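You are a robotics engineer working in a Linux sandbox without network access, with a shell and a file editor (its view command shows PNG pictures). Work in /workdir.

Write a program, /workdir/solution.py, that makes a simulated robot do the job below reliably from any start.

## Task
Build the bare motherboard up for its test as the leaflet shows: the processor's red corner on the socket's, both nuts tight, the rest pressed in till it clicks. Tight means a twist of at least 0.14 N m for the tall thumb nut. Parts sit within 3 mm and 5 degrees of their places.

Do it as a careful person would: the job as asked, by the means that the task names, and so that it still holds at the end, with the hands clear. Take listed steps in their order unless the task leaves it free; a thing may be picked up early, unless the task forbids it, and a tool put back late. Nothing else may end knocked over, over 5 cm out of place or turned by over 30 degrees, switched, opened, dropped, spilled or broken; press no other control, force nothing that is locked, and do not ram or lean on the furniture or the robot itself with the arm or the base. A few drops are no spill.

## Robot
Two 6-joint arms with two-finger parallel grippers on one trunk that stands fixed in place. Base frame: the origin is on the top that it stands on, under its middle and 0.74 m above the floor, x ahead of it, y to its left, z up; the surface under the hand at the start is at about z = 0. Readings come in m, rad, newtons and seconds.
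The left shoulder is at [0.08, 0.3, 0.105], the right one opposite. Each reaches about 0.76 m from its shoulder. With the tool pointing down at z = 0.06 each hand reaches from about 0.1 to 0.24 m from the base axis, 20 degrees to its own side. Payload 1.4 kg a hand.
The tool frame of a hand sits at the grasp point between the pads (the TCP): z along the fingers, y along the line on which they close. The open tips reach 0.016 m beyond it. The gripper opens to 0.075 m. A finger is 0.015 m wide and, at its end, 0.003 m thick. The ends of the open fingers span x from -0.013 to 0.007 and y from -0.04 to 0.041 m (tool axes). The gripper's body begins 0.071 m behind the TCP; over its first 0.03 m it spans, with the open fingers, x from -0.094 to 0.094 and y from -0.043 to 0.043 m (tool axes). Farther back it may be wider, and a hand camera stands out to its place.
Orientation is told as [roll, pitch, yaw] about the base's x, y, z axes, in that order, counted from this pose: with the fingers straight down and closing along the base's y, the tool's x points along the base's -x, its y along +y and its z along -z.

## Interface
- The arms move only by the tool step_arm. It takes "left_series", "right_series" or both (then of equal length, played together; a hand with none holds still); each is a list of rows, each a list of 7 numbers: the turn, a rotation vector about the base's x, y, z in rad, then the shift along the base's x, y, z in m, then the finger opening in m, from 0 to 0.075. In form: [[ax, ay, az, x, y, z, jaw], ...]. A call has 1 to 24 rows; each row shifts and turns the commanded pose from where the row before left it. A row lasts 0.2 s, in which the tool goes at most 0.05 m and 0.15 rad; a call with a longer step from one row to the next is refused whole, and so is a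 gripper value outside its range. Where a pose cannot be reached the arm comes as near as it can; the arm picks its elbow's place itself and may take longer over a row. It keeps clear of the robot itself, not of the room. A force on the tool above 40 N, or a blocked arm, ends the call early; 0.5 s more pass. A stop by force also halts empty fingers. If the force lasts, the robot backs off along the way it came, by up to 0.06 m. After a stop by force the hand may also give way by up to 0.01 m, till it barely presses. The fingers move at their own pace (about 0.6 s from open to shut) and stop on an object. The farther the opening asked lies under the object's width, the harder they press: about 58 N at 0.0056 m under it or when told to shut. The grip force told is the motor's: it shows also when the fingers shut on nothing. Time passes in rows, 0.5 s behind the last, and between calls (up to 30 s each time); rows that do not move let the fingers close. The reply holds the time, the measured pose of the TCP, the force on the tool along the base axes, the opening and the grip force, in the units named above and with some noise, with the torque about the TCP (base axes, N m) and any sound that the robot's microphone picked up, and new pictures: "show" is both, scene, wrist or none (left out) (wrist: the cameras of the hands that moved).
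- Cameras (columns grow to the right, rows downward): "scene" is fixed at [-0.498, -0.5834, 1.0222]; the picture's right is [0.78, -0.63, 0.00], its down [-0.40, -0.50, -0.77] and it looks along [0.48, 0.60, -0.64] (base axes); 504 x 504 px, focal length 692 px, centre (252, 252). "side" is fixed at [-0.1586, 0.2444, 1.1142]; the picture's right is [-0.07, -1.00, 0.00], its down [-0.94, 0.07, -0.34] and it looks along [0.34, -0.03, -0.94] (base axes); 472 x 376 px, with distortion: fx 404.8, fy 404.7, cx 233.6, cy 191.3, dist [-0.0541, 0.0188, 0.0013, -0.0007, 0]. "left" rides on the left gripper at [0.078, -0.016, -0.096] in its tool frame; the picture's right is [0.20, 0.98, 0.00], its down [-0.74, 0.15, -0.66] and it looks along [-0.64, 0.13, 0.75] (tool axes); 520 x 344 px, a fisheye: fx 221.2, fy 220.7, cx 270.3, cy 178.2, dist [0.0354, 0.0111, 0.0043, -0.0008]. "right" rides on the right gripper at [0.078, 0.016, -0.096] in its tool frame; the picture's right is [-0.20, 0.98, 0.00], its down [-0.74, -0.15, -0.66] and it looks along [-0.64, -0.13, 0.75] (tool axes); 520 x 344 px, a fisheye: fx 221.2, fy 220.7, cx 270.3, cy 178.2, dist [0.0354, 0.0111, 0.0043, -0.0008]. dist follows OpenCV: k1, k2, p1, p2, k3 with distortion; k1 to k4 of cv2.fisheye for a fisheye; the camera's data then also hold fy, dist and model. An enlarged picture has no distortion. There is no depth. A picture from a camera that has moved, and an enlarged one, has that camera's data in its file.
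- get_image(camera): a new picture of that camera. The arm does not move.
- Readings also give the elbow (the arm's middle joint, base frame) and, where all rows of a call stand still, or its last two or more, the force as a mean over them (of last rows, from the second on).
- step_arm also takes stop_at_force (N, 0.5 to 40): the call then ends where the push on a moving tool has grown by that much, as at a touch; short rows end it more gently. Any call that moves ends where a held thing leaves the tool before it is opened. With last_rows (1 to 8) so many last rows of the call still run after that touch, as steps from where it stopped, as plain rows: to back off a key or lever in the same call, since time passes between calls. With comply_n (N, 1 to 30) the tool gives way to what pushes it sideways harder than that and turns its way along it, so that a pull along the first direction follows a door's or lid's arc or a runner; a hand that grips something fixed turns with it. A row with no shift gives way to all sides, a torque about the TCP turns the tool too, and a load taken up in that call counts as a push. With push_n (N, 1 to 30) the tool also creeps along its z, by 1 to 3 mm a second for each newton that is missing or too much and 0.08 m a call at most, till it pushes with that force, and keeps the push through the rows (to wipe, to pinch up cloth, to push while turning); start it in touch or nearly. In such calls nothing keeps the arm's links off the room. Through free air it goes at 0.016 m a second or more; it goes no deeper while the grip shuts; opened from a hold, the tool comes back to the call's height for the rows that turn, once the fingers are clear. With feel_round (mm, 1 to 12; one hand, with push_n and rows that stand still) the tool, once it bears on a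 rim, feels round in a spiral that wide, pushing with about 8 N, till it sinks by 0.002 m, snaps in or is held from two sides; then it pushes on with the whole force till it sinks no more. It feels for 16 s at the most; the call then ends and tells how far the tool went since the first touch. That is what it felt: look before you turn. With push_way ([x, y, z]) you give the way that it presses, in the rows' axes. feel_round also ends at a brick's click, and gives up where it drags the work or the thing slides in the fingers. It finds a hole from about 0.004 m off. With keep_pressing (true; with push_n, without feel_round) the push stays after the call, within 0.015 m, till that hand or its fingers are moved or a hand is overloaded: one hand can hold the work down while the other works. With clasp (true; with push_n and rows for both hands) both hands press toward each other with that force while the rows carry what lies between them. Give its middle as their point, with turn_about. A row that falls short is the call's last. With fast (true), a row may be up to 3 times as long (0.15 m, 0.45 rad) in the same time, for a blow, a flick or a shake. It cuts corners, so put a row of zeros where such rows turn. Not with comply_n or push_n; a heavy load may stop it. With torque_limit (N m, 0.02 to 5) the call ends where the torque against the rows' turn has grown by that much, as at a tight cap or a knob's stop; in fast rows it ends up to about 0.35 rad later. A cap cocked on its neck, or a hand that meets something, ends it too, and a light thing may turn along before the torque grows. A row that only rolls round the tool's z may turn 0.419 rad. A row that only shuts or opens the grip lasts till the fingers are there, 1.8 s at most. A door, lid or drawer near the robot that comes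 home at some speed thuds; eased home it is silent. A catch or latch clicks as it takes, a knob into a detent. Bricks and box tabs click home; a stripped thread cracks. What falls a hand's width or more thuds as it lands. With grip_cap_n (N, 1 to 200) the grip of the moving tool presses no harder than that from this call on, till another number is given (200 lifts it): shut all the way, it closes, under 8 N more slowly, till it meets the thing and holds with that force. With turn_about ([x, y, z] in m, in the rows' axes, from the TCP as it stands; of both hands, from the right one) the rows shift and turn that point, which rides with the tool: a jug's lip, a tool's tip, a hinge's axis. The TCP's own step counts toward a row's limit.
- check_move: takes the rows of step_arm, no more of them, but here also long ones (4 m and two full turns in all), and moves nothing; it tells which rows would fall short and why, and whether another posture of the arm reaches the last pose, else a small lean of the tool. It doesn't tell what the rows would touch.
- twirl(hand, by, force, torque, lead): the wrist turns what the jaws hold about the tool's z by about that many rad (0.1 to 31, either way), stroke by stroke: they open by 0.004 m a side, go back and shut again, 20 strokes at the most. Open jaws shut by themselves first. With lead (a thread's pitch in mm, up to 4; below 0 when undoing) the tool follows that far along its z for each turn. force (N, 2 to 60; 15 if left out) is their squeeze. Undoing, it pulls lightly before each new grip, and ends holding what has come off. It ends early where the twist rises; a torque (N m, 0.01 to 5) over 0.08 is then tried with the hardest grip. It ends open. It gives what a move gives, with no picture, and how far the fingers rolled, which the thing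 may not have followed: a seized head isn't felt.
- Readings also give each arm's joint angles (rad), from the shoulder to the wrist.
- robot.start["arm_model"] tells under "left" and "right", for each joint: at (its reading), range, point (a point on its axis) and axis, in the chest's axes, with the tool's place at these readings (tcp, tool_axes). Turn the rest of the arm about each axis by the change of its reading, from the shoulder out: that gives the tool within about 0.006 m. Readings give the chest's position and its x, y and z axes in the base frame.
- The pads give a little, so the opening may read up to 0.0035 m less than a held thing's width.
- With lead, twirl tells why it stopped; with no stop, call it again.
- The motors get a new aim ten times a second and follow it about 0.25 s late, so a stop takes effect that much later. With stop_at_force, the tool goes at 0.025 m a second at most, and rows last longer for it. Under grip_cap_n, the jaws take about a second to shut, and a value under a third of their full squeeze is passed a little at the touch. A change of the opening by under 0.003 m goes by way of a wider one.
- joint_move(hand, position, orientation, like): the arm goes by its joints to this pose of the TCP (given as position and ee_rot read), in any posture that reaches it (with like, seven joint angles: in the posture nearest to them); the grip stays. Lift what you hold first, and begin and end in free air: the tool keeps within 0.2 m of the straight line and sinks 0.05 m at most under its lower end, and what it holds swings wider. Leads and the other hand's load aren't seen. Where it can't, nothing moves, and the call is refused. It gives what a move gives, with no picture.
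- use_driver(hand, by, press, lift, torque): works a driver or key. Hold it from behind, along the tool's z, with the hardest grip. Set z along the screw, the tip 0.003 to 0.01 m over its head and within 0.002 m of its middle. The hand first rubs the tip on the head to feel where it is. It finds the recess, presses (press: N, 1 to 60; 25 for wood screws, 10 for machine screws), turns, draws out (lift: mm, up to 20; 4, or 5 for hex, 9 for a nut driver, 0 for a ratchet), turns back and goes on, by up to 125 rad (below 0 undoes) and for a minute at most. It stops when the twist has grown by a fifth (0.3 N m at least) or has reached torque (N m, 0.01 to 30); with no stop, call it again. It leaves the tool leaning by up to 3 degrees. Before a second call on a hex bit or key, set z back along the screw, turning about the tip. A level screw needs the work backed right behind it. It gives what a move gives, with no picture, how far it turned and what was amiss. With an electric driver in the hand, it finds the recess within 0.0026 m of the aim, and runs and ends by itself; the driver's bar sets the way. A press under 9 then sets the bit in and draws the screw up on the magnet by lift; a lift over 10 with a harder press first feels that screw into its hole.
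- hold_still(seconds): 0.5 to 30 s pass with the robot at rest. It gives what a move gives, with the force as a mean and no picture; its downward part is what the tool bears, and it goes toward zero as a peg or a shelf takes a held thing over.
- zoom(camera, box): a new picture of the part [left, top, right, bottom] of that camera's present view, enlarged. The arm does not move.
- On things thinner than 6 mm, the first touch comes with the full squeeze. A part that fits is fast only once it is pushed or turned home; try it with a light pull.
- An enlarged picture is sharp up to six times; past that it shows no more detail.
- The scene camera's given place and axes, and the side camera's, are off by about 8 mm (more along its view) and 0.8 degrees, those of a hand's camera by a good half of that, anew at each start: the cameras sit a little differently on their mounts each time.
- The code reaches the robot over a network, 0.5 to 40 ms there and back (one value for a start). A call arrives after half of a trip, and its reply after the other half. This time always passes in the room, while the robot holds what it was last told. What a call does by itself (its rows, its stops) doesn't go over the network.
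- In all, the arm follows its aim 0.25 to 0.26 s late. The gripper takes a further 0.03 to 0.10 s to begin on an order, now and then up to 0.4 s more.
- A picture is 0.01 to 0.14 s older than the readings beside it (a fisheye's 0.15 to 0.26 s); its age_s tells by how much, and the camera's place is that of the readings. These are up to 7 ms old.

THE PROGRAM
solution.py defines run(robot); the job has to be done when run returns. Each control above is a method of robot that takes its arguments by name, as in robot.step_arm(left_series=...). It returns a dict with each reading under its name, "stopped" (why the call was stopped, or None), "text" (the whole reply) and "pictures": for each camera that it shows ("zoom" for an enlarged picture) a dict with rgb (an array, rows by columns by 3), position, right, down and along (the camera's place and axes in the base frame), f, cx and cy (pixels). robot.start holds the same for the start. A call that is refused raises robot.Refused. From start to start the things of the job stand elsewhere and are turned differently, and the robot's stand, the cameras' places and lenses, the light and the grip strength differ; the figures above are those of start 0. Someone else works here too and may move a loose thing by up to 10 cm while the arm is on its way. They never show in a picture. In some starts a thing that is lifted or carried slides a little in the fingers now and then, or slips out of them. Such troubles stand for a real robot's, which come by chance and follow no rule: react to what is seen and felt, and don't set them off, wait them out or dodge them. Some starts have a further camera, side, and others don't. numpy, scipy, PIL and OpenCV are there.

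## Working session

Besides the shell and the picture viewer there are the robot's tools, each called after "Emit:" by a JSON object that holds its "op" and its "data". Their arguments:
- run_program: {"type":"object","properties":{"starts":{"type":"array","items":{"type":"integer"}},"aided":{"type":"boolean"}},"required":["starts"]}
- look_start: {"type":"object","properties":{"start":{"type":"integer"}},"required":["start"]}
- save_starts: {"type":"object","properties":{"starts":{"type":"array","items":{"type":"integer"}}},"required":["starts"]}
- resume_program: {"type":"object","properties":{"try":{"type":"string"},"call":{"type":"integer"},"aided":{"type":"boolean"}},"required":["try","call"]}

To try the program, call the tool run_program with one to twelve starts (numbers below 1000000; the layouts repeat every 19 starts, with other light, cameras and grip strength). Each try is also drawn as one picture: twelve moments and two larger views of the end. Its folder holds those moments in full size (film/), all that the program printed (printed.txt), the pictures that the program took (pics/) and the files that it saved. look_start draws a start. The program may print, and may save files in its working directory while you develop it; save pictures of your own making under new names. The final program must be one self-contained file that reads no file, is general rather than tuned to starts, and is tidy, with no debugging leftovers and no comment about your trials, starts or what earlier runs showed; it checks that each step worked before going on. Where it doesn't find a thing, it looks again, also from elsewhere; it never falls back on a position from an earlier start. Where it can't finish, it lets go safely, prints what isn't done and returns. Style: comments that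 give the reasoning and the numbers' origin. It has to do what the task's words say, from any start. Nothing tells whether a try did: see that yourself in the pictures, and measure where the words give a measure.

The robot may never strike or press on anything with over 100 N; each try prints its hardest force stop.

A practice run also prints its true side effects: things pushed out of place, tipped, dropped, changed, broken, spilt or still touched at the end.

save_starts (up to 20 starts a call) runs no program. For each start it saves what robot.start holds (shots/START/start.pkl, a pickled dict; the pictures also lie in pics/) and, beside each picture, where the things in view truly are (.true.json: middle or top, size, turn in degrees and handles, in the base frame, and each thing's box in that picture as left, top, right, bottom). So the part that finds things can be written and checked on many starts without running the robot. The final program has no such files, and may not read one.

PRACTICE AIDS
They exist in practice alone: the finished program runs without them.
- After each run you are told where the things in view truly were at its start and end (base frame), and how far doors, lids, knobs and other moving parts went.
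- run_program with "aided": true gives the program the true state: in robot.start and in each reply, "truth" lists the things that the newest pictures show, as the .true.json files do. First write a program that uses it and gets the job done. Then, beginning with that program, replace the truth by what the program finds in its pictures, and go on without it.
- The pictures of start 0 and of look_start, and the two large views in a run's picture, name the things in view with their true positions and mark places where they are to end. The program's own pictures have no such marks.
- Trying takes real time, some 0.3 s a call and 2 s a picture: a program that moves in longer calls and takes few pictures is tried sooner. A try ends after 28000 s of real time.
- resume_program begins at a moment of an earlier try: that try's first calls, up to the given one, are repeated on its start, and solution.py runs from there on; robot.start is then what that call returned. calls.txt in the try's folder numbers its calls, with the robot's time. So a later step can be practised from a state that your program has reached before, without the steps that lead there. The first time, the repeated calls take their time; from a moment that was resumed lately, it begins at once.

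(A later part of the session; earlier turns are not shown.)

```bash
cd /workdir; cat src/d_station.py src/e_hand.py src/f_parts.py
```

```text
from c_shapes import *


# ---------------------------------------------------------------------------------------------
# The test station, measured from close pictures. Its frame is the program's world frame: the
# origin is on the table under the board's middle, x points to the ports, z up.
# ---------------------------------------------------------------------------------------------

MAT_TOP, PCB_TOP = 12.0, 31.0


def board_solids():
    def on_pcb(x, y, length, width, height, colour, **more):
        return block(x, y, length, width, PCB_TOP, PCB_TOP + height, colour, **more)

    solids = block(0, 0, 202, 240, MAT_TOP, PCB_TOP - 6, 'black', fillet=2.5)
    solids += block(0, 0, 191.6, 229.6, PCB_TOP - 1, PCB_TOP, 'blue', fillet=0.4)
    solids += rim(6, -40, 44.3, 44.3, 3, PCB_TOP, PCB_TOP + 6.1, 'white')
    solids += on_pcb(6, -40, 38.3, 38.3, 3.9, 'white')
    solids += block(6, -40, 34, 34, PCB_TOP + 3.9, PCB_TOP + 4, 'gold')
    for x, y, length, width in ((55, -40, 18.5, 60.5), (-68, 86, 36.5, 36.5)):
        solids += rim(x, y, length, width, 2, PCB_TOP, PCB_TOP + 4.3, 'black')
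        solids += on_pcb(x, y, length - 4, width - 4, 1.3, 'black', share=0)
    solids += on_pcb(-52, -40, 6, 138.5, 8, 'black') + on_pcb(-75, -40, 6, 138.5, 8, 'black')
    solids += on_pcb(12, 62, 90, 7.9, 11, 'white') + on_pcb(46, 100, 27, 7.8, 10.9, 'black')
    solids += on_pcb(-18, 101, 9.8, 12.8, 8, 'red') + on_pcb(-22, 36, 9.2, 16.8, 8, 'blue')
    solids += on_pcb(-78, 50, 6.8, 14.8, 7.8, 'black') + on_pcb(-34, 84, 14.2, 14.2, 1.3, 'black')
    solids += on_pcb(10, -107.5, 52, 9, 11, 'white')
    solids += rod(28, 36, 20, PCB_TOP, PCB_TOP + 4, 'metal')
    for y, width, height, colour in ((14, 16, 15, 'metal'), (-14, 30, 12, 'blue'),
                                     (-46, 16, 16, 'metal'), (-68, 18, 16, 'metal'),
                                     (-92, 12, 15, 'white')):
        solids += on_pcb(87, y, 17, width, height, colour)
    capacitors = ([(39, -8 - 9 * k) for k in range(8)] + [(20 + 12 * k, 80) for k in range(4)]
                  + [(50, 30), (60, 30), (52, -92), (62, -92)])
    for x, y in capacitors:
        solids += rod(x, y, 6, PCB_TOP, PCB_TOP + 6, 'metal')
    for x, y in itertools.product((-88, 88), (-106, 106)):
        solids += rod(x, y, 6, PCB_TOP, PCB_TOP + 1.5, 'metal')
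    for y in (4, -84):
        solids += rod(6, y, 4, PCB_TOP, PCB_TOP + 24.5, 'metal')
    return solids


def holder_solids():
    """The slots, posts, nest and pins on the mat, in which the parts may be laid out."""
    solids = []
    for x, y, length, width, top in (
            (55.5, 290.3, 90, 7.8, 20.3), (7, 290.3, 6, 8, 42.2), (111.5, 290.3, 6, 8, 42.2),
            (85.4, 232.3, 27, 7.8, 20.3), (60.6, 232.3, 6, 8, 42.2), (108.6, 232.3, 6, 8, 42.2),
            (-4.6, 172.3, 10, 13.2, 20.3), (55.5, 172.3, 7.7, 15.2, 20.3),
            (115.3, 172.3, 9.5, 17.1, 20.3), (97, -245, 6, 139, 21.4), (139, -245, 6, 139, 21.4),
            (-115, -178, 41.4, 41.4, 24)):
        solids += block(x, y, length, width, MAT_TOP, top, 'metal')
    solids += rim(-115, -178, 41.4, 41.4, 1.3, 24, 26.8, 'metal')
    for x, y in ((-27, -165), (33, -165), (-47, -224), (-47, -312), (30, -224), (30, -312)):
        solids += rod(x, y, 4, MAT_TOP, 25, 'metal')
    return solids


BOARD = Shape(board_solids())
HOLDERS = Shape(holder_solids(), 2)
# The mat bears pale lettering, the table a rectangle of yellow tape.
MAT = Shape(box(-155, 165, -340, 340, 0, MAT_TOP - 1, 'other')
            + box(-155, 165, -340, 340, MAT_TOP - 1, MAT_TOP, 'mat')
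            + box(-151, -135, -98, 98, MAT_TOP, MAT_TOP + 0.1, 'metal', share=0), 5)
TABLE = Shape(box(-360, 380, -630, 520, -50, 0, 'table') + rim(-85, 283, 524, 455, 12, 0, 0.1, 'gold'), 100)
# What bounds the work place: the leaflet behind the mat, a wall to its left, laundry to its right.
SURROUNDINGS = Shape(
    [Solid([(x, y, z) for x, z in ((184, 0), (378, 0), (281, 268)) for y in (-222, 204)], 'other'),
     Solid([(x, y, z) for z, half, near in ((0, 140, -365), (100, 110, -400), (145, 60, -440))
            for x in (-half, half) for y in (near, -1000 - near)], 'other')]
    + box(-600, 600, 490, 590, 0, 900, 'other'), 100)
# Till a place has been seen, a part may stand there up to the graphics card's height.
UNSEEN = Shape(box(-330, 300, -480, 485, 0, 80, 'table'), 100)
STATION = [(shape, np.eye(4)) for shape in (BOARD, HOLDERS, MAT, TABLE, SURROUNDINGS)]
from d_station import *
from functools import cached_property, lru_cache


# ---------------------------------------------------------------------------------------------
# The robot's own bulk, from the task's figures and from pictures of one hand taken by the other.
# A moving arm is a set of balls; what it must keep clear of are solids.
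# ---------------------------------------------------------------------------------------------

WIDEST = 75 * MM
TIP = 16 * MM
# Cuts through a shut finger: z, back x, front x, inner y, outer y (tool axes, mm).
FINGER = np.array([(16, -6.3, 6.5, -0.16, 2.84), (-12.2, -30, 7.6, 0.58, 7.14),
                   (-43.3, -51, 8.8, 2.6, 19.1)])
PALM = Shape(box(-94, 9, -50, 50, -85, -44, 'other'), 50)
WRIST = Shape(rod(-44, 0, 62, -200, -85, 'other') + box(-20, 80, -18, 18, -120, -100, 'other')
              + box(74, 102, -28, 28, -120, -90, 'other'), 50)
LINK = Shape(rod(0, 0, 96, -45, 290, 'other'), 50)
MOTOR = Shape(rod(0, 0, 80, -38, 100, 'other'), 50)
FOOT = Shape(rod(0, 0, 84, -103, -45, 'other') + rod(0, 0, 124, -45, 40, 'other')
             + block(0, 0, 80, 208, -105, -102, 'other'), 50)
MAST = Shape(rod(0, 0, 104, 0, 110, 'other') + rod(-10, 0, 70, 110, 700, 'other'), 50)


@lru_cache(None)
def finger_shape(opening_mm):
    solids = [Solid([(x, way * (opening_mm / 2 + y), z) for z, back, front, inner, outer in cuts
                     for x in (back, front) for y in (inner, outer)], 'black', fillet=0.7)
              for way in (1, -1) for cuts in (FINGER[:2], FINGER[1:])]
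    return Shape(solids, 0.5)


def hand_bodies(tool, opening):
    return [(finger_shape(round(2 * opening / MM) / 2), tool), (PALM, tool), (WRIST, tool)]


def hand_ball_table():
    """Rows of x, y, z, radius, and the share of the opening by which the ball moves along y."""
    balls, z = [], 14.6
    while z > -50:
        front, inner, outer = (np.interp(-z, -FINGER[:, 0], FINGER[:, k]) for k in (2, 3, 4))
        back = np.interp(-z, (-16, 3, 19, 31, 39, 44), (-6, -20, -33, -47, -66, -94))
        radius = (outer - inner) / 2
        for x in np.linspace(back + radius, front - radius, 5):
            balls += [(x, way * (inner + radius), z, radius, way / 2) for way in (1, -1)]
        z -= 1.7 * radius
    balls += [(x, y, -72, 16, 0) for x in (-79, -56, -32, -8) for y in (-28, 0, 28)]
    balls += [(x, 0, -110, 14, 0) for x in (5, 30, 55)] + [(88, y, -105, 17, 0) for y in (-14, 14)]
    balls += [(-44, 0, z, 32, 0) for z in (-105, -135, -165)]
    return np.array(balls) * [MM, MM, MM, MM, 1]


HAND_BALLS = hand_ball_table()
HAND_RADII = HAND_BALLS[:, 3]
OUTER_BALLS = [0, 1, -5, -4]  # the fingertips and the camera, which may meet their own arm
# Balls along the arm, as mixes of the six points of its skeleton.
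LINK_BALLS = np.array([[max(1 - abs(at - k), 0) for k in range(6)]
                       for at in (0.55, 0.8, 1, 2, 2.25, 2.5, 2.75, 3, 4, 4.5)])
LINK_RADIUS = 42 * MM


def hand_centres(tool, opening):
    spread_out = np.asarray(opening)[..., None, None] * HAND_BALLS[:, 4:] * Y
    return apply(tool, HAND_BALLS[:, :3] + spread_out)
from e_hand import *


# ---------------------------------------------------------------------------------------------
# The parts, measured from close pictures. A part's origin is the middle of what goes into its
# socket, at the bottom; its axes are the world's once it sits as the leaflet shows.
# ---------------------------------------------------------------------------------------------

def pinch(axis, low, high, depths, cost=0.0, spins=1):
    """Grips on two opposite faces of a box (mm): from all round the closing axis, at its middle
    and near its ends, with the fingertips each of these depths in. A round part has several spins.

    Each grip is a tool pose in the part's axes, a width and a cost, which grows as the pads cover
    less of the faces."""
    middle, half = (np.add(high, low) / 2) * MM, (np.subtract(high, low) / 2) * MM
    length = np.eye(3)[np.argmax(half * (1 - axis))]
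    ends = (0, 1, -1) if half @ length > 20 * MM else (0,)
    pad = np.array(list(itertools.product(np.arange(-6, 7), [0], np.arange(0.25, 16, 0.5)))) * MM
    for angle, end, depth in itertools.product(np.arange(24) * 15 * DEG, ends, depths):
        way = rot(axis * angle) @ length
        aim = end * length * (half @ length - 9 * MM)
        entry = np.min((half + aim * np.sign(way)) / np.maximum(np.abs(way), 1e-9))
        place = aim + way * (depth * MM - entry - TIP)
        for y in (axis, -axis):
            tool = pose(place, np.c_[np.cross(y, way), y, way])
            area = 0.5 * (np.abs(apply(tool, pad)) < half).all(1).sum()
            if area > 8 and end * (way @ length) < 0.8:
                for spin in np.arange(spins) * np.pi / spins:
                    yield (turned(Z * spin) @ shifted(tool, middle), 2 * half @ axis,
                           cost + 4 / np.sqrt(area))


class Kind:
    """A sort of part. `turns` is how many turns about z leave it looking the same, `entry` how far
    above its seat (mm) it first meets its socket or studs, `drop` how far above it may be let go,
    and `stands` whether it stands firmly on the table. `holders` are its places on the mat."""

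    def __init__(self, name, solids, pinches, seats, entry, turns=2, drop=0, stands=False, holders=()):
        self.name, self.shape, self.pinches = name, Shape(solids, 0.6), pinches
        self.seats, self.entry, self.drop, self.stands = np.array(seats) * MM, entry * MM, drop * MM, stands
        self.turns = turned(np.outer(np.arange(turns) * 2 * np.pi / turns, Z))
        self.holders = np.array(holders) * MM

    @cached_property
    def grips(self):
        """Tool poses, widths and costs of the grips in which only the pads touch the part."""
        tools, widths, costs = map(np.array, zip(*itertools.chain(*self.pinches)))
        part = [(self.shape, np.eye(4))]
        # Opened by 2 mm a side, all of the hand should be that far from the part.
        gap = clearance(hand_centres(tools, widths + 4 * MM), HAND_RADII, part, 2 * MM) / MM
        lever = norm(np.cross(apply(tools, 0.7 * TIP * Z) - self.shape.middle, tools[:, :3, 1]))
        costs = costs + lever / 0.1 + 0.5 * (2 - gap)
        return tools[gap > 0.5], widths[gap > 0.5], costs[gap > 0.5]


def heat_sink(length, width, height, fins, colour):
    solids = block(0, 0, length, width, 0, 4, colour)
    for k, y in enumerate(np.linspace(0.55 - width / 2, width / 2 - 0.55, fins)):
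        solids += block(0, y, length, 1.1, 4, height, colour, share=0.15 if 0 < k < fins - 1 else 1)
    return solids


def socket_frame():
    solids = rim(0, 0, 45.3, 45.3, 6.55, 6.5, 9, 'red')
    for way in (1, -1):
        solids += box(-26, 26, 22.65 * way, 52 * way, 0, 9, 'red')
        solids += box(22.65 * way, 26 * way, -22.65, 22.65, 0, 9, 'red')
        solids += rod(0, 44 * way, 4.8, -0.05, 9.05, 'black')
    return solids


def card(tongue, left, right, top, colour):
    return (block(0, 0, tongue, 3, 0, 8, 'gold') + box(left, right, -0.8, 0.8, 8, top, colour)
            + box(right, right + 1, -8, 8, 8, top + 4, 'metal'))


def both_ways(half_x, half_y, z0, z1, depths, costs=(0, 0)):
    return [pinch(axis, (-half_x, -half_y, z0), (half_x, half_y, z1), depths, cost)
            for axis, cost in zip((X, Y), costs)]


LONG_SINK = Kind('long heat sink', heat_sink(14, 56, 22, 19, 'purple'),
                 both_ways(7, 28, 0, 22, (7, 13), (0, 0.5))
                 + [pinch(Z, (-7, -28, 0), (7, 28, 22), (10,), 0.3)],
                 [(55, -40, 32.4)], entry=3, stands=True)
SQUARE_SINK = Kind('square heat sink', heat_sink(32, 32, 17, 11, 'gold'),
                   both_ways(16, 16, 0, 17, (6, 11)) + [pinch(Z, (-16, -16, 0), (16, 16, 17), (6, 11))],
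                   [(-68, 86, 32.4)], entry=3, stands=True)
PROCESSOR = Kind('processor',
                 block(0, 0, 38, 38, 0, 2.3, 'green') + block(0, 0, 29.7, 29.7, 2.3, 6, 'metal')
                 + prism([(-14.6, 14.6), (-14.6, 5.6), (-5.6, 14.6)], 6, 6.1, 'red'),
                 both_ways(14.85, 14.85, 2.3, 6, (3.1,)) + both_ways(14.85, 14.85, 2.3, 6, (1.5,), (4, 4))
                 + both_ways(19, 19, 0, 2.3, (1.8, 4), (1, 1)),
                 [(6, -40, 35)], entry=2.1, turns=1, stands=True, holders=[(-115, -178, 24)])
FRAME = Kind('socket frame', socket_frame(),
             [pinch(X, (-26, -52, 0), (26, 52, 9), (4.5, 7.5))]
             + [pinch(Z, (-19, y, 0), (19, y + 28, 9), (10,)) for y in (-52, 24)],
             [(6, -40, 31.2)], entry=24.3, drop=5, stands=True, holders=[(-47, -268, 18.5)])
COOLER = Kind('cooler',
              block(0, 0, 30, 30, 0, 3, 'metal') + block(0, 0, 16, 104, 3, 6.1, 'metal')
              + block(0, 0, 50.3, 50, 6.1, 27.9, 'metal') + rim(0, 0, 53.4, 53.4, 1.4, 23.9, 32, 'black')
              + rod(0, 44, 5, 2.95, 6.15, 'black') + rod(0, -44, 5, 2.95, 6.15, 'black'),
              both_ways(26.7, 26.7, 23.9, 32, (9,)),
              [(6, -40, 40.6)], entry=12, stands=True, holders=[(30, -268, 12)])
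NUT = Kind('thumb nut',
           rod(0, 0, 9.3, 0, 26.1, 'gold') + rod(0, 0, 18.1, 26.1, 37, 'gold')
           + rod(0, 0, 4.6, -0.05, 37.05, 'black'),
           [pinch(X, (-9, -2, 26.1), (9, 2, 37), (9,), spins=6),
            pinch(X, (-4.6, -2, 0), (4.6, 2, 20), (6, 10), 0.2, spins=6)],
           [(6, 4, 50.5), (6, -84, 50.5)], entry=5, turns=12)  # where its thread begins to bear
FAN = Kind('fan',
           prism([(a * x, b * y) for a in (1, -1) for b in (1, -1)
                  for x, y in ((25, 22), (24.6, 23.5), (23.5, 24.6), (22, 25))], 0, 15, 'black')
           + rod(0, 0, 47.2, 14, 15.05, 'black') + rod(0, 0, 14.8, 14, 15.1, 'white', share=0),
           both_ways(25, 25, 0, 15, (5.5, 9)), [(6, -40, 68.5)], entry=4, turns=4, stands=True)
MEMORY = Kind('memory stick',
              block(0, 0, 1.6, 133, 0, 8.5, 'green') + block(0, 0, 5.2, 133, 8.5, 34, 'metal')
              + box(-2.65, 2.65, -60.3, -8.4, 14.5, 27.3, 'red')
              + box(-2.5, 2.5, -66, -47.3, 33, 34.05, 'red'),
              [pinch(X, (-2.6, -50, 8.5), (2.6, 50, 34), (9, 15)),
               pinch(Z, (-2.6, -50, 0), (2.6, 50, 34), (4.6,), 1)],
              [(-52, -40, 32.8), (-75, -40, 32.8)], entry=6.2, turns=1,
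              holders=[(97, -245, 14), (139, -245, 14)])
BOOT_STICK = Kind('boot stick',
                  block(0, 0, 4.6, 12, 0, 11.5, 'metal') + block(0, 0, 7.9, 17, 11.5, 44, 'gold', fillet=1.5),
                  both_ways(4, 8.5, 26, 44, (6.5, 12), (0, 0.1)) + both_ways(4, 8.5, 11.5, 24, (6.5,)),
                  [(-22, 36, 32)], entry=7, holders=[(115.3, 172.3, 13)])
BUTTON = Kind('start button',
              block(0, 0, 5, 8, 0, 11.6, 'black') + block(0, 0, 15, 15, 11.6, 23.6, 'white', fillet=1)
              + rod(0, 0, 10, 23.6, 26, 'red'),
              both_ways(7.5, 7.5, 11.6, 23.6, (6, 10)) + both_ways(2.5, 4, 0, 9, (7,), (0.3, 0.5)),
              [(-18, 101, 32)], entry=7)
BUZZER = Kind('buzzer',
              block(0, 0, 2.7, 10, 0, 13.9, 'black') + rod(0, 0, 13, 13.9, 24, 'black')
              + rod(0, 0, 2.5, 23, 24.05, 'metal'),
              [pinch(X, (-6.5, -2, 13.9), (6.5, 2, 24), (6, 9), spins=6),
               pinch(X, (-1.35, -5, 0), (1.35, 5, 10), (6, 9), 0.2),
               pinch(Y, (-1.35, -5, 0), (1.35, 5, 10), (5, 9), 0.4)],
              [(-78, 50, 32)], entry=7)
GRAPHICS_CARD = Kind('graphics card',
                     card(84, -52.2, 80.2, 63.7, 'red') + box(-42, 50, 0.8, 11.5, 13.9, 59.4, 'black')
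                     + box(62, 80.2, 0.8, 6, 23.5, 51.7, 'blue')
                     + sum((block(x, -1.3, 12.3, 1, 35.4, 47.8, 'black') for x in (-38, -18, 26, 46)), []),
                     [pinch(Y, (-42, -0.8, 13.9), (50, 11.5, 59.4), (9,)),
                      pinch(Z, (-42, 0.8, 13.9), (50, 11.5, 59.4), (8.5,)),
                      pinch(Z, (-42, -1.5, 0), (42, 1.5, 63.7), (5, 9), 0.2)],
                     [(12, 62, 34)], entry=8, turns=1)
NETWORK_CARD = Kind('network card',
                    card(21, -30, 46, 52, 'green') + box(-16, 0, 0.8, 2.5, 23.8, 38, 'black')
                    + box(6, 18, 0.8, 4.1, 21.8, 36, 'black') + box(28, 46, 0.8, 7.1, 19.8, 36, 'metal'),
                    [pinch(Y, (-30, -0.8, 38), (42, 0.8, 52), (8, 11.5)),
                     pinch(Y, (-30, -0.8, 8), (-12, 0.8, 36), (10,)),
                     pinch(Z, (-30, -1.5, 8), (-13, 1.5, 52), (3, 6), 0.2),
                     pinch(Z, (-10, -1.5, 0), (10, 1.5, 52), (4, 7), 0.2),
                     pinch(Z, (14, -1.5, 8), (42, 1.5, 52), (4, 6.5), 0.2)],
                    [(46, 100, 34)], entry=8, turns=1)

# The leaflet's steps 2 to 10, in their order.
KINDS = [LONG_SINK, SQUARE_SINK, PROCESSOR, FRAME, COOLER, NUT, FAN, MEMORY, BOOT_STICK, BUTTON,
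         BUZZER, GRAPHICS_CARD, NETWORK_CARD]
```

```bash
cd /workdir; cat src/g_calibration.py src/h_edges.py
```

```text
from f_parts import *


# ---------------------------------------------------------------------------------------------
# Where a hand truly is
# ---------------------------------------------------------------------------------------------

class Calibration:
    """Turns an arm's read posture into the true pose of its tool in the world.

    The unknowns are the arm's mount, the hand's mount and, for each joint, an offset, a scale, the
    sag under the arm's weight and the play. They are fitted to every pose that a picture of the
    board has given so far."""

    # What to expect of each unknown, and give or take how much (rad, m, rad per N m): the task's
    # figures for the mounts and offsets, the rest from comparing readings with pictures.
    EXPECTED = np.r_[0, -0.018, np.zeros(22), [0, 0.0012, 0.0008, 0.007, 0.007, 0.007], [0.002] * 6]
    SPREAD = np.r_[[0.005, 0.006, 0.04], [0.03, 0.03, 0.003], [0.005] * 3, [0.001] * 3,
                   [0.01, 0.01, 0.01, 0.035, 0.035, 0.05], [0.002] * 6,
                   [1e-4, 0.0007, 0.0012, 0.003, 0.004, 0.004], [0.0005] + [0.001] * 5]
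    # Rough masses (kg) of upper arm, forearm, the two wrist links and the hand.
    MASSES = (1.2, 1.0, 0.47, 0.4, 0.6)

    def __init__(self, linkage, eye):
        self.linkage, self.eye = linkage, eye
        self.told_base = np.eye(4)
        self.values = self.EXPECTED
        self.covariance = np.diag(self.SPREAD ** 2)
        self.sights = []

    def base(self, values=None):
        values = self.values if values is None else values
        foot = pose(self.linkage.foot)
        return self.told_base @ nudged(foot, values[..., :6]) @ inv(foot)

    def hand(self, values=None):
        return nudged(np.eye(4), (self.values if values is None else values)[..., 6:12])

    def joint_errors(self, q, came=0.0, values=None):
        """True less read angles. `came` is the way the yaw joint, which bears no weight, last went."""
        values = self.values if values is None else values
        tool, points, axes = self.linkage.chain(q)
        centres = [(points[..., k, :] + points[..., k + 1, :]) / 2 for k in (1, 2, 3, 4)]
        centres.append(apply(tool, np.array([-0.035, 0, -0.09])))
        load = np.zeros_like(q)
        for k, (mass, centre) in enumerate(zip(self.MASSES, centres)):
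            moment = np.cross(centre[..., None, :] - points, -9.81 * mass * Z)
            load[..., :k + 2] += dot(moment, axes)[..., :k + 2]
        play = np.tanh(load / 0.1)
        play[..., 0] = -came
        terms = np.stack([np.ones_like(q), q, load, play], -2)
        return (terms * values[..., 12:].reshape(values.shape[:-1] + (4, 6))).sum(-2)

    def tool(self, q, came=0.0, values=None):
        true = q + self.joint_errors(q, came, values)
        return self.base(values) @ self.linkage.tool(true) @ self.hand(values)

    def camera(self, q, came=0.0, values=None):
        return self.tool(q, came, values) @ self.eye

    def posture(self, tool):
        """The read posture that truly puts the tool at this pose, and its room."""
        true, exists = self.linkage.solve(inv(self.base()) @ tool @ inv(self.hand()))
        q = true - self.joint_errors(true)
        return q, np.where(exists, np.minimum(self.linkage.room(true), self.linkage.room(q)), -1.0)

    def varied(self):
        """The values, then the values with each one changed a little."""
        return self.values + 1e-6 * np.eye(len(self.values) + 1, len(self.values), -1)

    def camera_covariance(self, q, came):
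        cameras = self.camera(q, came, self.varied())
        slopes = step_between(cameras[0], cameras[1:]) / 1e-6
        return slopes.T @ self.covariance @ slopes

    def learn(self):
        """Least squares over all sights; one that disagrees with the rest loses its weight."""
        q, came, cameras, whiten = map(np.array, zip(*self.sights))
        for _ in range(3):
            misses = step_between(cameras, self.camera(q, came, self.varied()[:, None]))
            misses = np.einsum('nij,vnj->vni', whiten, misses)
            slopes = (misses[1:] - misses[0]) / 1e-6
            pull = (self.values - self.EXPECTED) / self.SPREAD ** 2
            weights = np.ones(misses.shape[1])
            for _ in range(4):
                weighted = (slopes * weights[:, None]).reshape(len(pull), -1)
                normal = weighted @ slopes.reshape(len(pull), -1).T + np.diag(self.SPREAD ** -2.0)
                self.covariance = np.linalg.inv(normal)
                change = -self.covariance @ (weighted @ misses[0].ravel() + pull)
                left = misses[0] + np.einsum('v,vni->ni', change, slopes)
                weights = 1 / (1 + dot(left, left) / 20)
            self.values = self.values + change
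            if np.abs(change).max() < 0.002:
                break
from g_calibration import *


# ---------------------------------------------------------------------------------------------
# Measuring: a shape's edges are fitted to the edges in a picture.
# ---------------------------------------------------------------------------------------------

def camera_pose(picture):
    axes = np.array([picture['right'], picture['down'], picture['along']]).T
    return pose(picture['position'], Rotation.from_matrix(axes).as_matrix())


class View:
    """An enlarged picture with its camera's pose in the world and that pose's covariance.

    `blockers` lists the (shape, pose) of known things that may stand in front of what is sought."""

    def __init__(self, picture, camera, doubt, blockers=()):
        self.rgb, self.f = picture['rgb'], picture['f']
        self.centre = np.array([picture['cx'], picture['cy']]) - 0.5
        self.size = np.array(self.rgb.shape[1::-1])
        self.camera, self.doubt, self.blockers = camera, doubt, list(blockers)
        self.smooth = cv2.GaussianBlur(self.rgb.astype(np.float32), (0, 0), 0.8)
        # Most of a picture is plain, so its median slope is the slope of its grain.
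        self.grain = float(np.median(norm(self.smooth[2::7, ::7] - self.smooth[:-2:7, ::7]))) / 2

    @property
    def eye(self):
        return self.camera[:3, 3]

    def pixels(self, points):
        local = (points - self.eye) @ self.camera[:3, :3]
        return self.centre + self.f * local[..., :2] / np.maximum(local[..., 2:], 1e-3)

    def holds(self, pixels, border=3):
        return ((pixels > border) & (pixels < self.size - 1 - border)).all(-1)

    def blocked(self, points):
        """Which points known things hide. What a point merely rests on does not count."""
        return hidden(points + 4 * MM * unit(self.eye - points), self.eye, self.blockers, 0.5 * MM)

    def edges_of(self, shape, frame, most):
        """Visible edge points: their numbers, pixels, normals in the picture, and how many pixels
        a step of the pose moves each along its normal."""
        eye = apply(inv(frame), self.eye)
        index, points, _ = shape.facing_edges(eye)
        points = apply(frame, points)
        pixels = self.pixels(points)
        keep = np.flatnonzero(self.holds(pixels))[:3 * most]
        keep = keep[~hidden(shape.edge_points[index[keep]], eye, [(shape, np.eye(4))])]
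        keep = keep[~self.blocked(points[keep])][:most]
        index, points, pixels = index[keep], points[keep], pixels[keep]
        across = np.cross(points - self.eye, shape.edge_ways[index] @ frame[:3, :3].T)
        normals = across @ self.camera[:3, :2]
        depth = (points - self.eye) @ self.camera[:3, 2]
        across *= (self.f / depth / norm(normals))[:, None]
        return index, pixels, unit(normals), np.c_[np.cross(points - frame[:3, 3], across), across]

    def steps_near(self, pixels, normals, reach):
        """The clearest steps of colour along each normal: their offsets and clearness (0 to 1)."""
        offsets = np.arange(-reach - 2, reach + 3)
        line = pixels[:, None] + normals[:, None] * offsets[:, None]
        along = normals[:, None, ::-1] * [1, -1]
        left, middle, right = (cv2.remap(self.smooth, (line + k * along).astype(np.float32), None,
                                         cv2.INTER_LINEAR, borderMode=cv2.BORDER_REPLICATE)
                               for k in (-2, 0, 2))
        profile = (left + middle + right) / 3
        # A slope along the edge belongs to some other edge that crosses it.
        slope = norm(profile[:, 2:] - profile[:, :-2]) / 2 - norm(left - right)[:, 1:-1] / 6
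        before, here, after = slope[:, :-2], slope[:, 1:-1], slope[:, 2:]
        faint = 1.5 * self.grain + 0.015 * (norm(profile[:, 2:-2]) + 20)
        clear = np.where((here > before) & (here >= after), np.maximum(here, 0) / faint, 0) ** 2
        exact = offsets[2:-2] + 0.5 * (before - after) / np.minimum(before + after - 2 * here, -1e-6)
        best = np.argsort(-clear, 1)[:, :3 + reach // 8]
        clear = np.take_along_axis(clear, best, 1)
        return np.where(clear > 0, np.take_along_axis(exact, best, 1), 0), clear / (clear + 1)


def nearest_steps(offsets, clear, expected, width):
    """For each edge point, the offset of the picture's step near the expected one, and its weight."""
    weights = clear * np.exp(-0.5 * ((offsets - expected[..., None]) / width) ** 2)
    total = weights.sum(-1)
    return (weights * offsets).sum(-1) / (total + 1e-9), total / (total + 0.15)


def fit_edges(view, shape, guess, doubt, tries=40, most=400):
    """The shape's pose as this view has it, its covariance, and the share of edges that were found.

    The search begins as wide as the doubt, from many random poses, and narrows down."""
    prior, frame = np.linalg.inv(doubt), guess
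    starts = np.random.default_rng(0).multivariate_normal(np.zeros(6), doubt, tries + 1)
    starts[0] = 0
    reaches = None
    while reaches != []:
        _, pixels, normals, slopes = view.edges_of(shape, frame, most)
        if len(pixels) < 20:
            return guess, doubt, 0.0
        if reaches is None:
            widest = np.clip(3 * np.sqrt(dot(slopes @ doubt, slopes).mean()), 5, 64)
            reaches = [int(widest / 2.5 ** k) for k in range(4) if widest / 2.5 ** k >= 5] + [4, 3]
        reach = reaches.pop(0)
        offsets, clear = view.steps_near(pixels, normals, reach)
        pull = prior @ step_between(guess, frame)
        products = (slopes[:, :, None] * slopes[:, None]).reshape(len(slopes), -1)
        # Points of one edge share their errors: all together count as some 40 free ones.
        share = min(1.0, 40 / len(slopes))
        steps = starts
        for width in np.geomspace(max(reach / (4 if len(starts) > 1 else 2.5), 1), max(reach / 12, 0.9), 7):
            found, weights = nearest_steps(offsets, clear, steps @ slopes.T, width)
            scaled = weights * share / (0.6 * width) ** 2
            normal = (scaled @ products).reshape(-1, 6, 6) + prior
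            steps = np.linalg.solve(normal, ((scaled * found) @ slopes - pull)[..., None])[..., 0]
        best = np.argmax(weights.mean(1) - 0.002 * dot(steps @ prior, steps))
        frame, starts = nudged(frame, steps[best]), starts[:1]
    return frame, np.linalg.inv(normal[best]), weights[best].mean() / 0.87


def measure(views, shape, guess, doubt, tries=40):
    """A pose from several views, each trusted only as far as its camera's pose is known."""
    frame, qualities = guess, []
    for view in views:
        loose = doubt + carried(view.doubt, frame[:3, 3] - view.eye)
        seen, left, quality = fit_edges(view, shape, frame, loose, tries)
        qualities.append(quality)
        if quality > 0.25:
            gain = doubt @ np.linalg.inv(loose)
            frame = nudged(frame, gain @ step_between(frame, seen))
            doubt = doubt - gain @ (loose - left) @ gain.T
    return frame, (doubt + doubt.T) / 2, np.array(qualities)
```

```bash
cd /workdir; cat src/i_search.py
```

```text
from h_edges import *
from collections import namedtuple


# ---------------------------------------------------------------------------------------------
# Finding: poses are sought at which a shape's colours explain the pictures better than what is
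# known to be there. The best of them are then measured by their edges.
# ---------------------------------------------------------------------------------------------

# A pixel's tone is the brightness, red less green, and blue less green of log(value + 12).
# For each of COLOURS: its usual tone and the spread about it, read from pictures.
TONES = np.array([(4.53, -0.265, -0.16, 0.20, 0.03, 0.025), (5.10, 0.03, -0.11, 0.22, 0.025, 0.025),
                  (3.55, 0.00, -0.05, 0.45, 0.06, 0.05), (4.90, 0.02, -0.13, 0.35, 0.04, 0.05),
                  (4.55, -0.05, -0.11, 0.50, 0.11, 0.05), (4.10, 0.95, -0.14, 0.40, 0.30, 0.08),
                  (4.30, 0.20, -1.00, 0.45, 0.10, 0.25), (3.75, 0.33, 0.60, 0.45, 0.13, 0.20),
                  (4.25, -0.38, -0.32, 0.30, 0.11, 0.07), (4.43, -0.28, 0.26, 0.25, 0.11, 0.11)],
                 np.float32)


def tones_of(rgb):
    red, green, blue = np.moveaxis(np.log(rgb + np.float32(12)), -1, 0)
    return np.stack([(red + green + blue) / 3, red - green, blue - green], -1)


def sunflower(count):
    """Evenly spread points: shares from 0 to 1, each with a direction in the plane."""
    angles = np.arange(count) * np.pi * (3 - np.sqrt(5))
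    return (np.arange(count)[:, None] + 0.5) / count, np.c_[np.cos(angles), np.sin(angles)]


@lru_cache(None)
def looks(shape, count=64):
    """Ways all round a shape, and for each some points that show, their colours and the area.
    Small marks tell most, so a rare colour gets more points than its share."""
    share, round_about = sunflower(150)
    ways = np.c_[2 * np.sqrt(share * (1 - share)) * round_about, 1 - 2 * share]
    share, round_about = sunflower(16 * count)
    points, colours, areas = [], [], []
    for axes in facing(ways):
        eye = shape.middle + 20 * shape.radius * axes[:, 2]
        rays = shape.middle - eye + shape.radius * np.sqrt(share) * round_about @ axes[:, :2].T
        reach, colour = shape.cast(eye, rays)
        hits = np.flatnonzero(colour >= 0)
        hits = hits[np.argsort(colour[hits], kind='stable')]
        weights = np.cumsum(np.maximum(np.bincount(colour[hits]) / len(hits), 0.02)[colour[hits]] ** -0.5)
        some = hits[np.searchsorted(weights, (np.arange(count) + 0.5) / count * weights[-1])]
        points.append(eye + reach[some, None] * rays[some])
        colours.append(colour[some])
        areas.append(np.pi * shape.radius ** 2 * len(hits) / len(rays))
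    return ways, np.array(points, np.float32), np.array(colours), np.array(areas)


class Evidence:
    """A view at half its size. For each pixel: the log likelihood of each colour (`fits`) and of
    what is known to be there (`known`), and how far off that is."""

    def __init__(self, view):
        self.view = view
        tones = tones_of(cv2.resize(view.rgb, None, fx=0.5, fy=0.5, interpolation=cv2.INTER_AREA))
        self.depth = np.full(tones.shape[:2], np.inf, np.float32)
        colour = self.paint(view.blockers)
        # Mat and table tell this picture's exposure and colour cast.
        plain = np.isin(colour, (0, 1))
        if plain.mean() > 0.05:
            tones -= np.clip(np.median(tones[plain] - TONES[colour[plain], :3], 0),
                             (-0.6, -0.08, -0.08), (0.6, 0.08, 0.08))
        # Student's law, since shadows and glare are common, over a floor for what is none of these.
        off = (tones[..., None, :] - TONES[:, :3]) / TONES[:, 3:]
        fits = (1 + dot(off, off) / 5) ** -4 / TONES[:, 3:].prod(1)
        fits[..., COLOURS.index('metal')] += 0.3 * fits[..., :2].sum(-1)  # it mirrors mat and table
        fits[..., COLOURS.index('white')] += 0.8 * fits[..., 1]  # and this is much like the table
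        fits = np.log(fits + 1)
        self.fits = np.dstack([fits, fits.max(-1)]).astype(np.float16)
        self.known = np.zeros(self.depth.shape, np.float32)
        self.explain(np.where(colour < 0, OTHER, colour))

    def rays(self):
        pixels = 2 * np.stack(np.indices(self.depth.shape)[::-1], -1).reshape(-1, 2) + 0.5
        return np.c_[(pixels - self.view.centre) / self.view.f, np.ones(len(pixels))] @ self.view.camera[:3, :3].T

    def paint(self, bodies):
        depth, colour = (a.reshape(self.depth.shape) for a in cast(self.view.eye, self.rays(), bodies))
        colour[depth > self.depth] = -1
        self.depth = np.minimum(depth, self.depth)
        return colour

    def explain(self, colour):
        """Counts these colours as known, also a little beside where they are expected."""
        for k in np.unique(colour[colour >= 0]):
            near = cv2.dilate(np.uint8(colour == k), np.ones((3, 3))) > 0
            self.known[near] = np.maximum(self.known, self.fits[..., k])[near]

    def pass_over(self, shape, frame):
        self.explain(np.where(self.paint([(shape, frame)]) < 0, -1, OTHER))

    def weigh(self, shape, frames):
        """For each pose: the log odds of its colours against what is known, times its area; their
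        log odds against the colours that fit best; and how well this view shows it."""
        ways, points, colours, areas = looks(shape)
        view, result = self.view, np.zeros((3, len(frames)))
        centres = apply(frames, shape.middle)
        sharp = np.minimum(view.f * max(MM, shape.radius / 60) / norm(centres - view.eye), 1) ** 2
        some = np.flatnonzero(view.holds(view.pixels(centres), -30) & (sharp > 0.2))
        way = np.argmax(np.einsum('nij,ni->nj', frames[some, :3, :3], view.eye - centres[some]) @ ways.T, 1)
        x, y, z = np.moveaxis(apply(np.float32(inv(view.camera) @ frames[some]), points[way]), -1, 0)
        column, row = (np.int32((view.f * along / np.maximum(z, 0.01) + centre + 0.5) / 2)
                       for along, centre in zip((x, y), view.centre.tolist()))
        height, width = self.depth.shape
        shows = (row > 0) & (row < height) & (column > 0) & (column < width)
        pixel = (row * width + column) * shows
        shows &= z < self.depth.ravel()[pixel] + 3 * MM
        own, best = (self.fits.ravel()[pixel * len(COLOURS) + k] for k in (colours[way], OTHER))
        odds, likeness = ((np.clip(own - against, -3, 3, dtype=np.float32) * shows).mean(1)
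                          for against in (self.known.ravel()[pixel], best))
        result[:, some] = sharp[some] * [odds * areas[way], likeness, shows.mean(1)]
        return result

    def clues(self, shape):
        """The rays of the pixels whose surroundings speak for the shape's colours, and how much."""
        shares = np.bincount(looks(shape)[2].ravel(), minlength=len(COLOURS))
        odds = sum(np.sqrt(shares[k] / shares.sum()) * np.clip(self.fits[..., k] - self.known - 1, 0, 2)
                   for k in np.flatnonzero(shares))
        strength = (cv2.blur(odds, (3, 3)) ** 2).ravel()
        return self.rays()[strength > 0.1], strength[strength > 0.1]


def support(evidence, shape, frames):
    odds, _, shown = sum(each.weigh(shape, frames) for each in evidence)
    return odds / (shown + 0.5)


def covers(shape, points):
    """Which points lie over or under the shape's bounding box."""
    return (np.abs(points - shape.middle) < shape.half)[..., :2].all(-1)


def ground(points):
    """The height of the table, the mat or the board under these points."""
    return np.where(covers(BOARD, points), PCB_TOP, MAT_TOP * covers(MAT, points)) * MM


def grounded(shape, frames, dropped):
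    """The poses lifted out of the ground; those marked as dropped are also let down onto it."""
    points = apply(frames, shape.edge_points[:48])
    rise = (ground(points) - points[..., 2]).max(-1)
    return shifted(frames, np.where(dropped, rise, np.maximum(rise, 0))[:, None] * Z)


def climb(evidence, shape, frames, counts, random, loose=True):
    """Lets each pose try random steps, ever smaller, and keeps ever fewer of the best."""
    for size, count in zip(np.geomspace(0.45, 0.05, len(counts)), counts):
        steps = random.normal(size=(5, len(frames), 6)) * size * random.random((5, len(frames), 1))
        level = (random.random(steps.shape[:2]) < 0.5) | (not loose)
        steps[level] *= (0, 0, 1.5, 1, 1, 0)
        steps[0], level[0] = 0, False
        steps[..., 3:] *= 0.7 * shape.radius
        tried = (nudged(frames @ pose(shape.middle), steps) @ pose(-shape.middle)).reshape(-1, 4, 4)
        tried = grounded(shape, tried, level.ravel()) if loose else tried
        scores = support(evidence, shape, tried).reshape(5, -1)
        best = np.argsort(-scores.max(0))[:count]
        frames, scores = tried.reshape(5, -1, 4, 4)[scores.argmax(0)[best], best], scores.max(0)[best]
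    return frames, scores


SIDES = pose(turn=Rotation.create_group('O').as_matrix())  # the 24 ways to lay down a box


def candidates(evidence, kind, random, barred):
    """A few unlike poses of a loose part that its colours speak for, away from barred places."""
    shape, count = kind.shape, 4000
    clues = [each.clues(shape) for each in evidence]
    eyes = np.concatenate([0 * rays + each.view.eye for each, (rays, _) in zip(evidence, clues)])
    rays, strength = map(np.concatenate, zip(*clues))
    heights = random.uniform(0.005, 0.05, len(rays))
    places = eyes + rays * ((heights - eyes[:, 2]) / np.minimum(rays[:, 2], -0.01))[:, None]
    strength *= covers(UNSEEN, places)
    for place in barred:
        strength *= norm(places - place) > shape.radius + 20 * MM
    if not strength.any():
        return []
    places = places[random.choice(len(rays), count, p=strength / strength.sum())]
    sides = np.where(random.random((count, 1, 1)) < 0.3, np.eye(4), SIDES[random.integers(24, size=count)])
    frames = pose(places, rot(np.outer(random.uniform(0, 2 * np.pi, count), Z))) @ sides @ pose(-shape.middle)
    frames = grounded(shape, frames, True)
    frames = frames[np.argsort(-support(evidence, shape, frames))[:300]]
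    frames = climb(evidence, shape, frames, (200, 120, 80, 50, 30, 20, 10, 10), random)[0]
    # Colours hardly tell one side from another, so the best pose is tried on all of its sides.
    frames = np.r_[frames, frames[0] @ pose(shape.middle) @ SIDES @ pose(-shape.middle)]
    frames, scores = climb(evidence, shape, frames, [len(frames)] * 20, random)
    unlike = []
    for frame in frames[scores > 0.6 * max(scores[0], 0)]:
        if all(gap_between(frame @ kind.turns, other)[1].min() > 0.35 for other in unlike):
            unlike.append(frame)
    return unlike[:12]


Sighting = namedtuple('Sighting', 'worth pose doubt', defaults=(0.0, None, None))


def best_fit(evidence, shape, guesses, doubt):
    """The guess that edges and colours bear out best, as measured, with a worth from 0 to about 1."""
    best, best_merit = Sighting(), -np.inf
    for guess in guesses:
        shown = np.array([each.weigh(shape, guess[None])[2, 0] for each in evidence])
        sharp = shown * [each.view.f / norm(each.view.eye - guess[:3, 3]) for each in evidence]
        views = [evidence[k].view for k in np.argsort(-sharp)[:3] if sharp[k] > 0.4 * sharp.max()]
        if shown.sum() < 0.4:
            continue
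        frame, left, qualities = measure(views, shape, guess, carried(doubt, -guess[:3, :3] @ shape.middle))
        _, likeness, shown = sum(each.weigh(shape, frame[None])[:, 0] for each in evidence)
        likeness /= shown + 0.01
        # A plain underside fits wherever the top does, so it counts how many edges a pose explains.
        edges = np.mean([len(view.edges_of(shape, frame, 9999)[0]) for view in views]) / len(shape.edge_points)
        merit = (qualities.mean() - 0.45) * np.sqrt(edges / 0.4) + 0.3 * likeness + 0.06 * (frame[2, 2] > 0.8)
        best_fit.all.append((frame, qualities.mean(), likeness, edges, merit))  # DEV
        if merit > best_merit:
            best, best_merit = Sighting(qualities.mean(), frame, left), merit
            best_fit.odds = likeness  # DEV
    return best


best_fit.all = []  # DEV


def seek(evidence, kind, random, barred=()):
    """The best sighting of a loose part. Look-alikes are passed over, one place after another."""
    sightings, barred = [Sighting()], list(barred)
    while len(sightings) < 6 and sightings[-1].worth < 0.8:
        guesses = candidates(evidence, kind, random, barred)
        if not guesses:
            break
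        sightings.append(best_fit(evidence, kind.shape, guesses, spread(0.1, 2 * MM)))
        barred.append(apply(guesses[0], kind.shape.middle))
    return max(sightings, key=lambda sighting: sighting.worth)


def board_by_colour(view):
    """Where the view, laid flat, is most like a blue board in the middle of a green mat, with its
    ports on the far side; and how much of the mat shows there."""
    cell, count = 5 * MM, 160
    grid = np.dstack([*np.mgrid[-count:count + 1, -count:count + 1] * cell, np.full((2 * count + 1,) * 2, 22 * MM)])
    tones = tones_of(view.smooth)
    # The brightest things are white, which tells the colour cast.
    tones -= np.median(tones[tones[..., 0] >= np.percentile(tones[..., 0], 90)], 0)
    teal, blue = tones[..., 1] < -0.14, tones[..., 2] > 0.1
    flat = cv2.remap(np.float32(np.dstack([teal & blue, teal & ~blue])) - np.float32(0.2),
                     np.float32(view.pixels(grid)), None, cv2.INTER_LINEAR)
    finds = []
    for yaw in np.arange(-44, 45, 2) * DEG:
        local = grid[count // 2:-count // 2, count // 2:-count // 2] @ rot(Z * yaw)
        board, mat = (np.float32(covers(shape, local)) for shape in (BOARD, MAT))
        score = sum(cv2.filter2D(flat[..., k], -1, pattern, borderType=cv2.BORDER_CONSTANT)
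                    for k, pattern in enumerate((2 * board, mat - 2 * board))) / mat.sum()
        at = np.unravel_index(np.argmax(score), score.shape)
        finds.append((pose(grid[at] * [1, 1, 0], rot(Z * yaw)), score[at]))
    return max(finds, key=lambda find: find[1])
```

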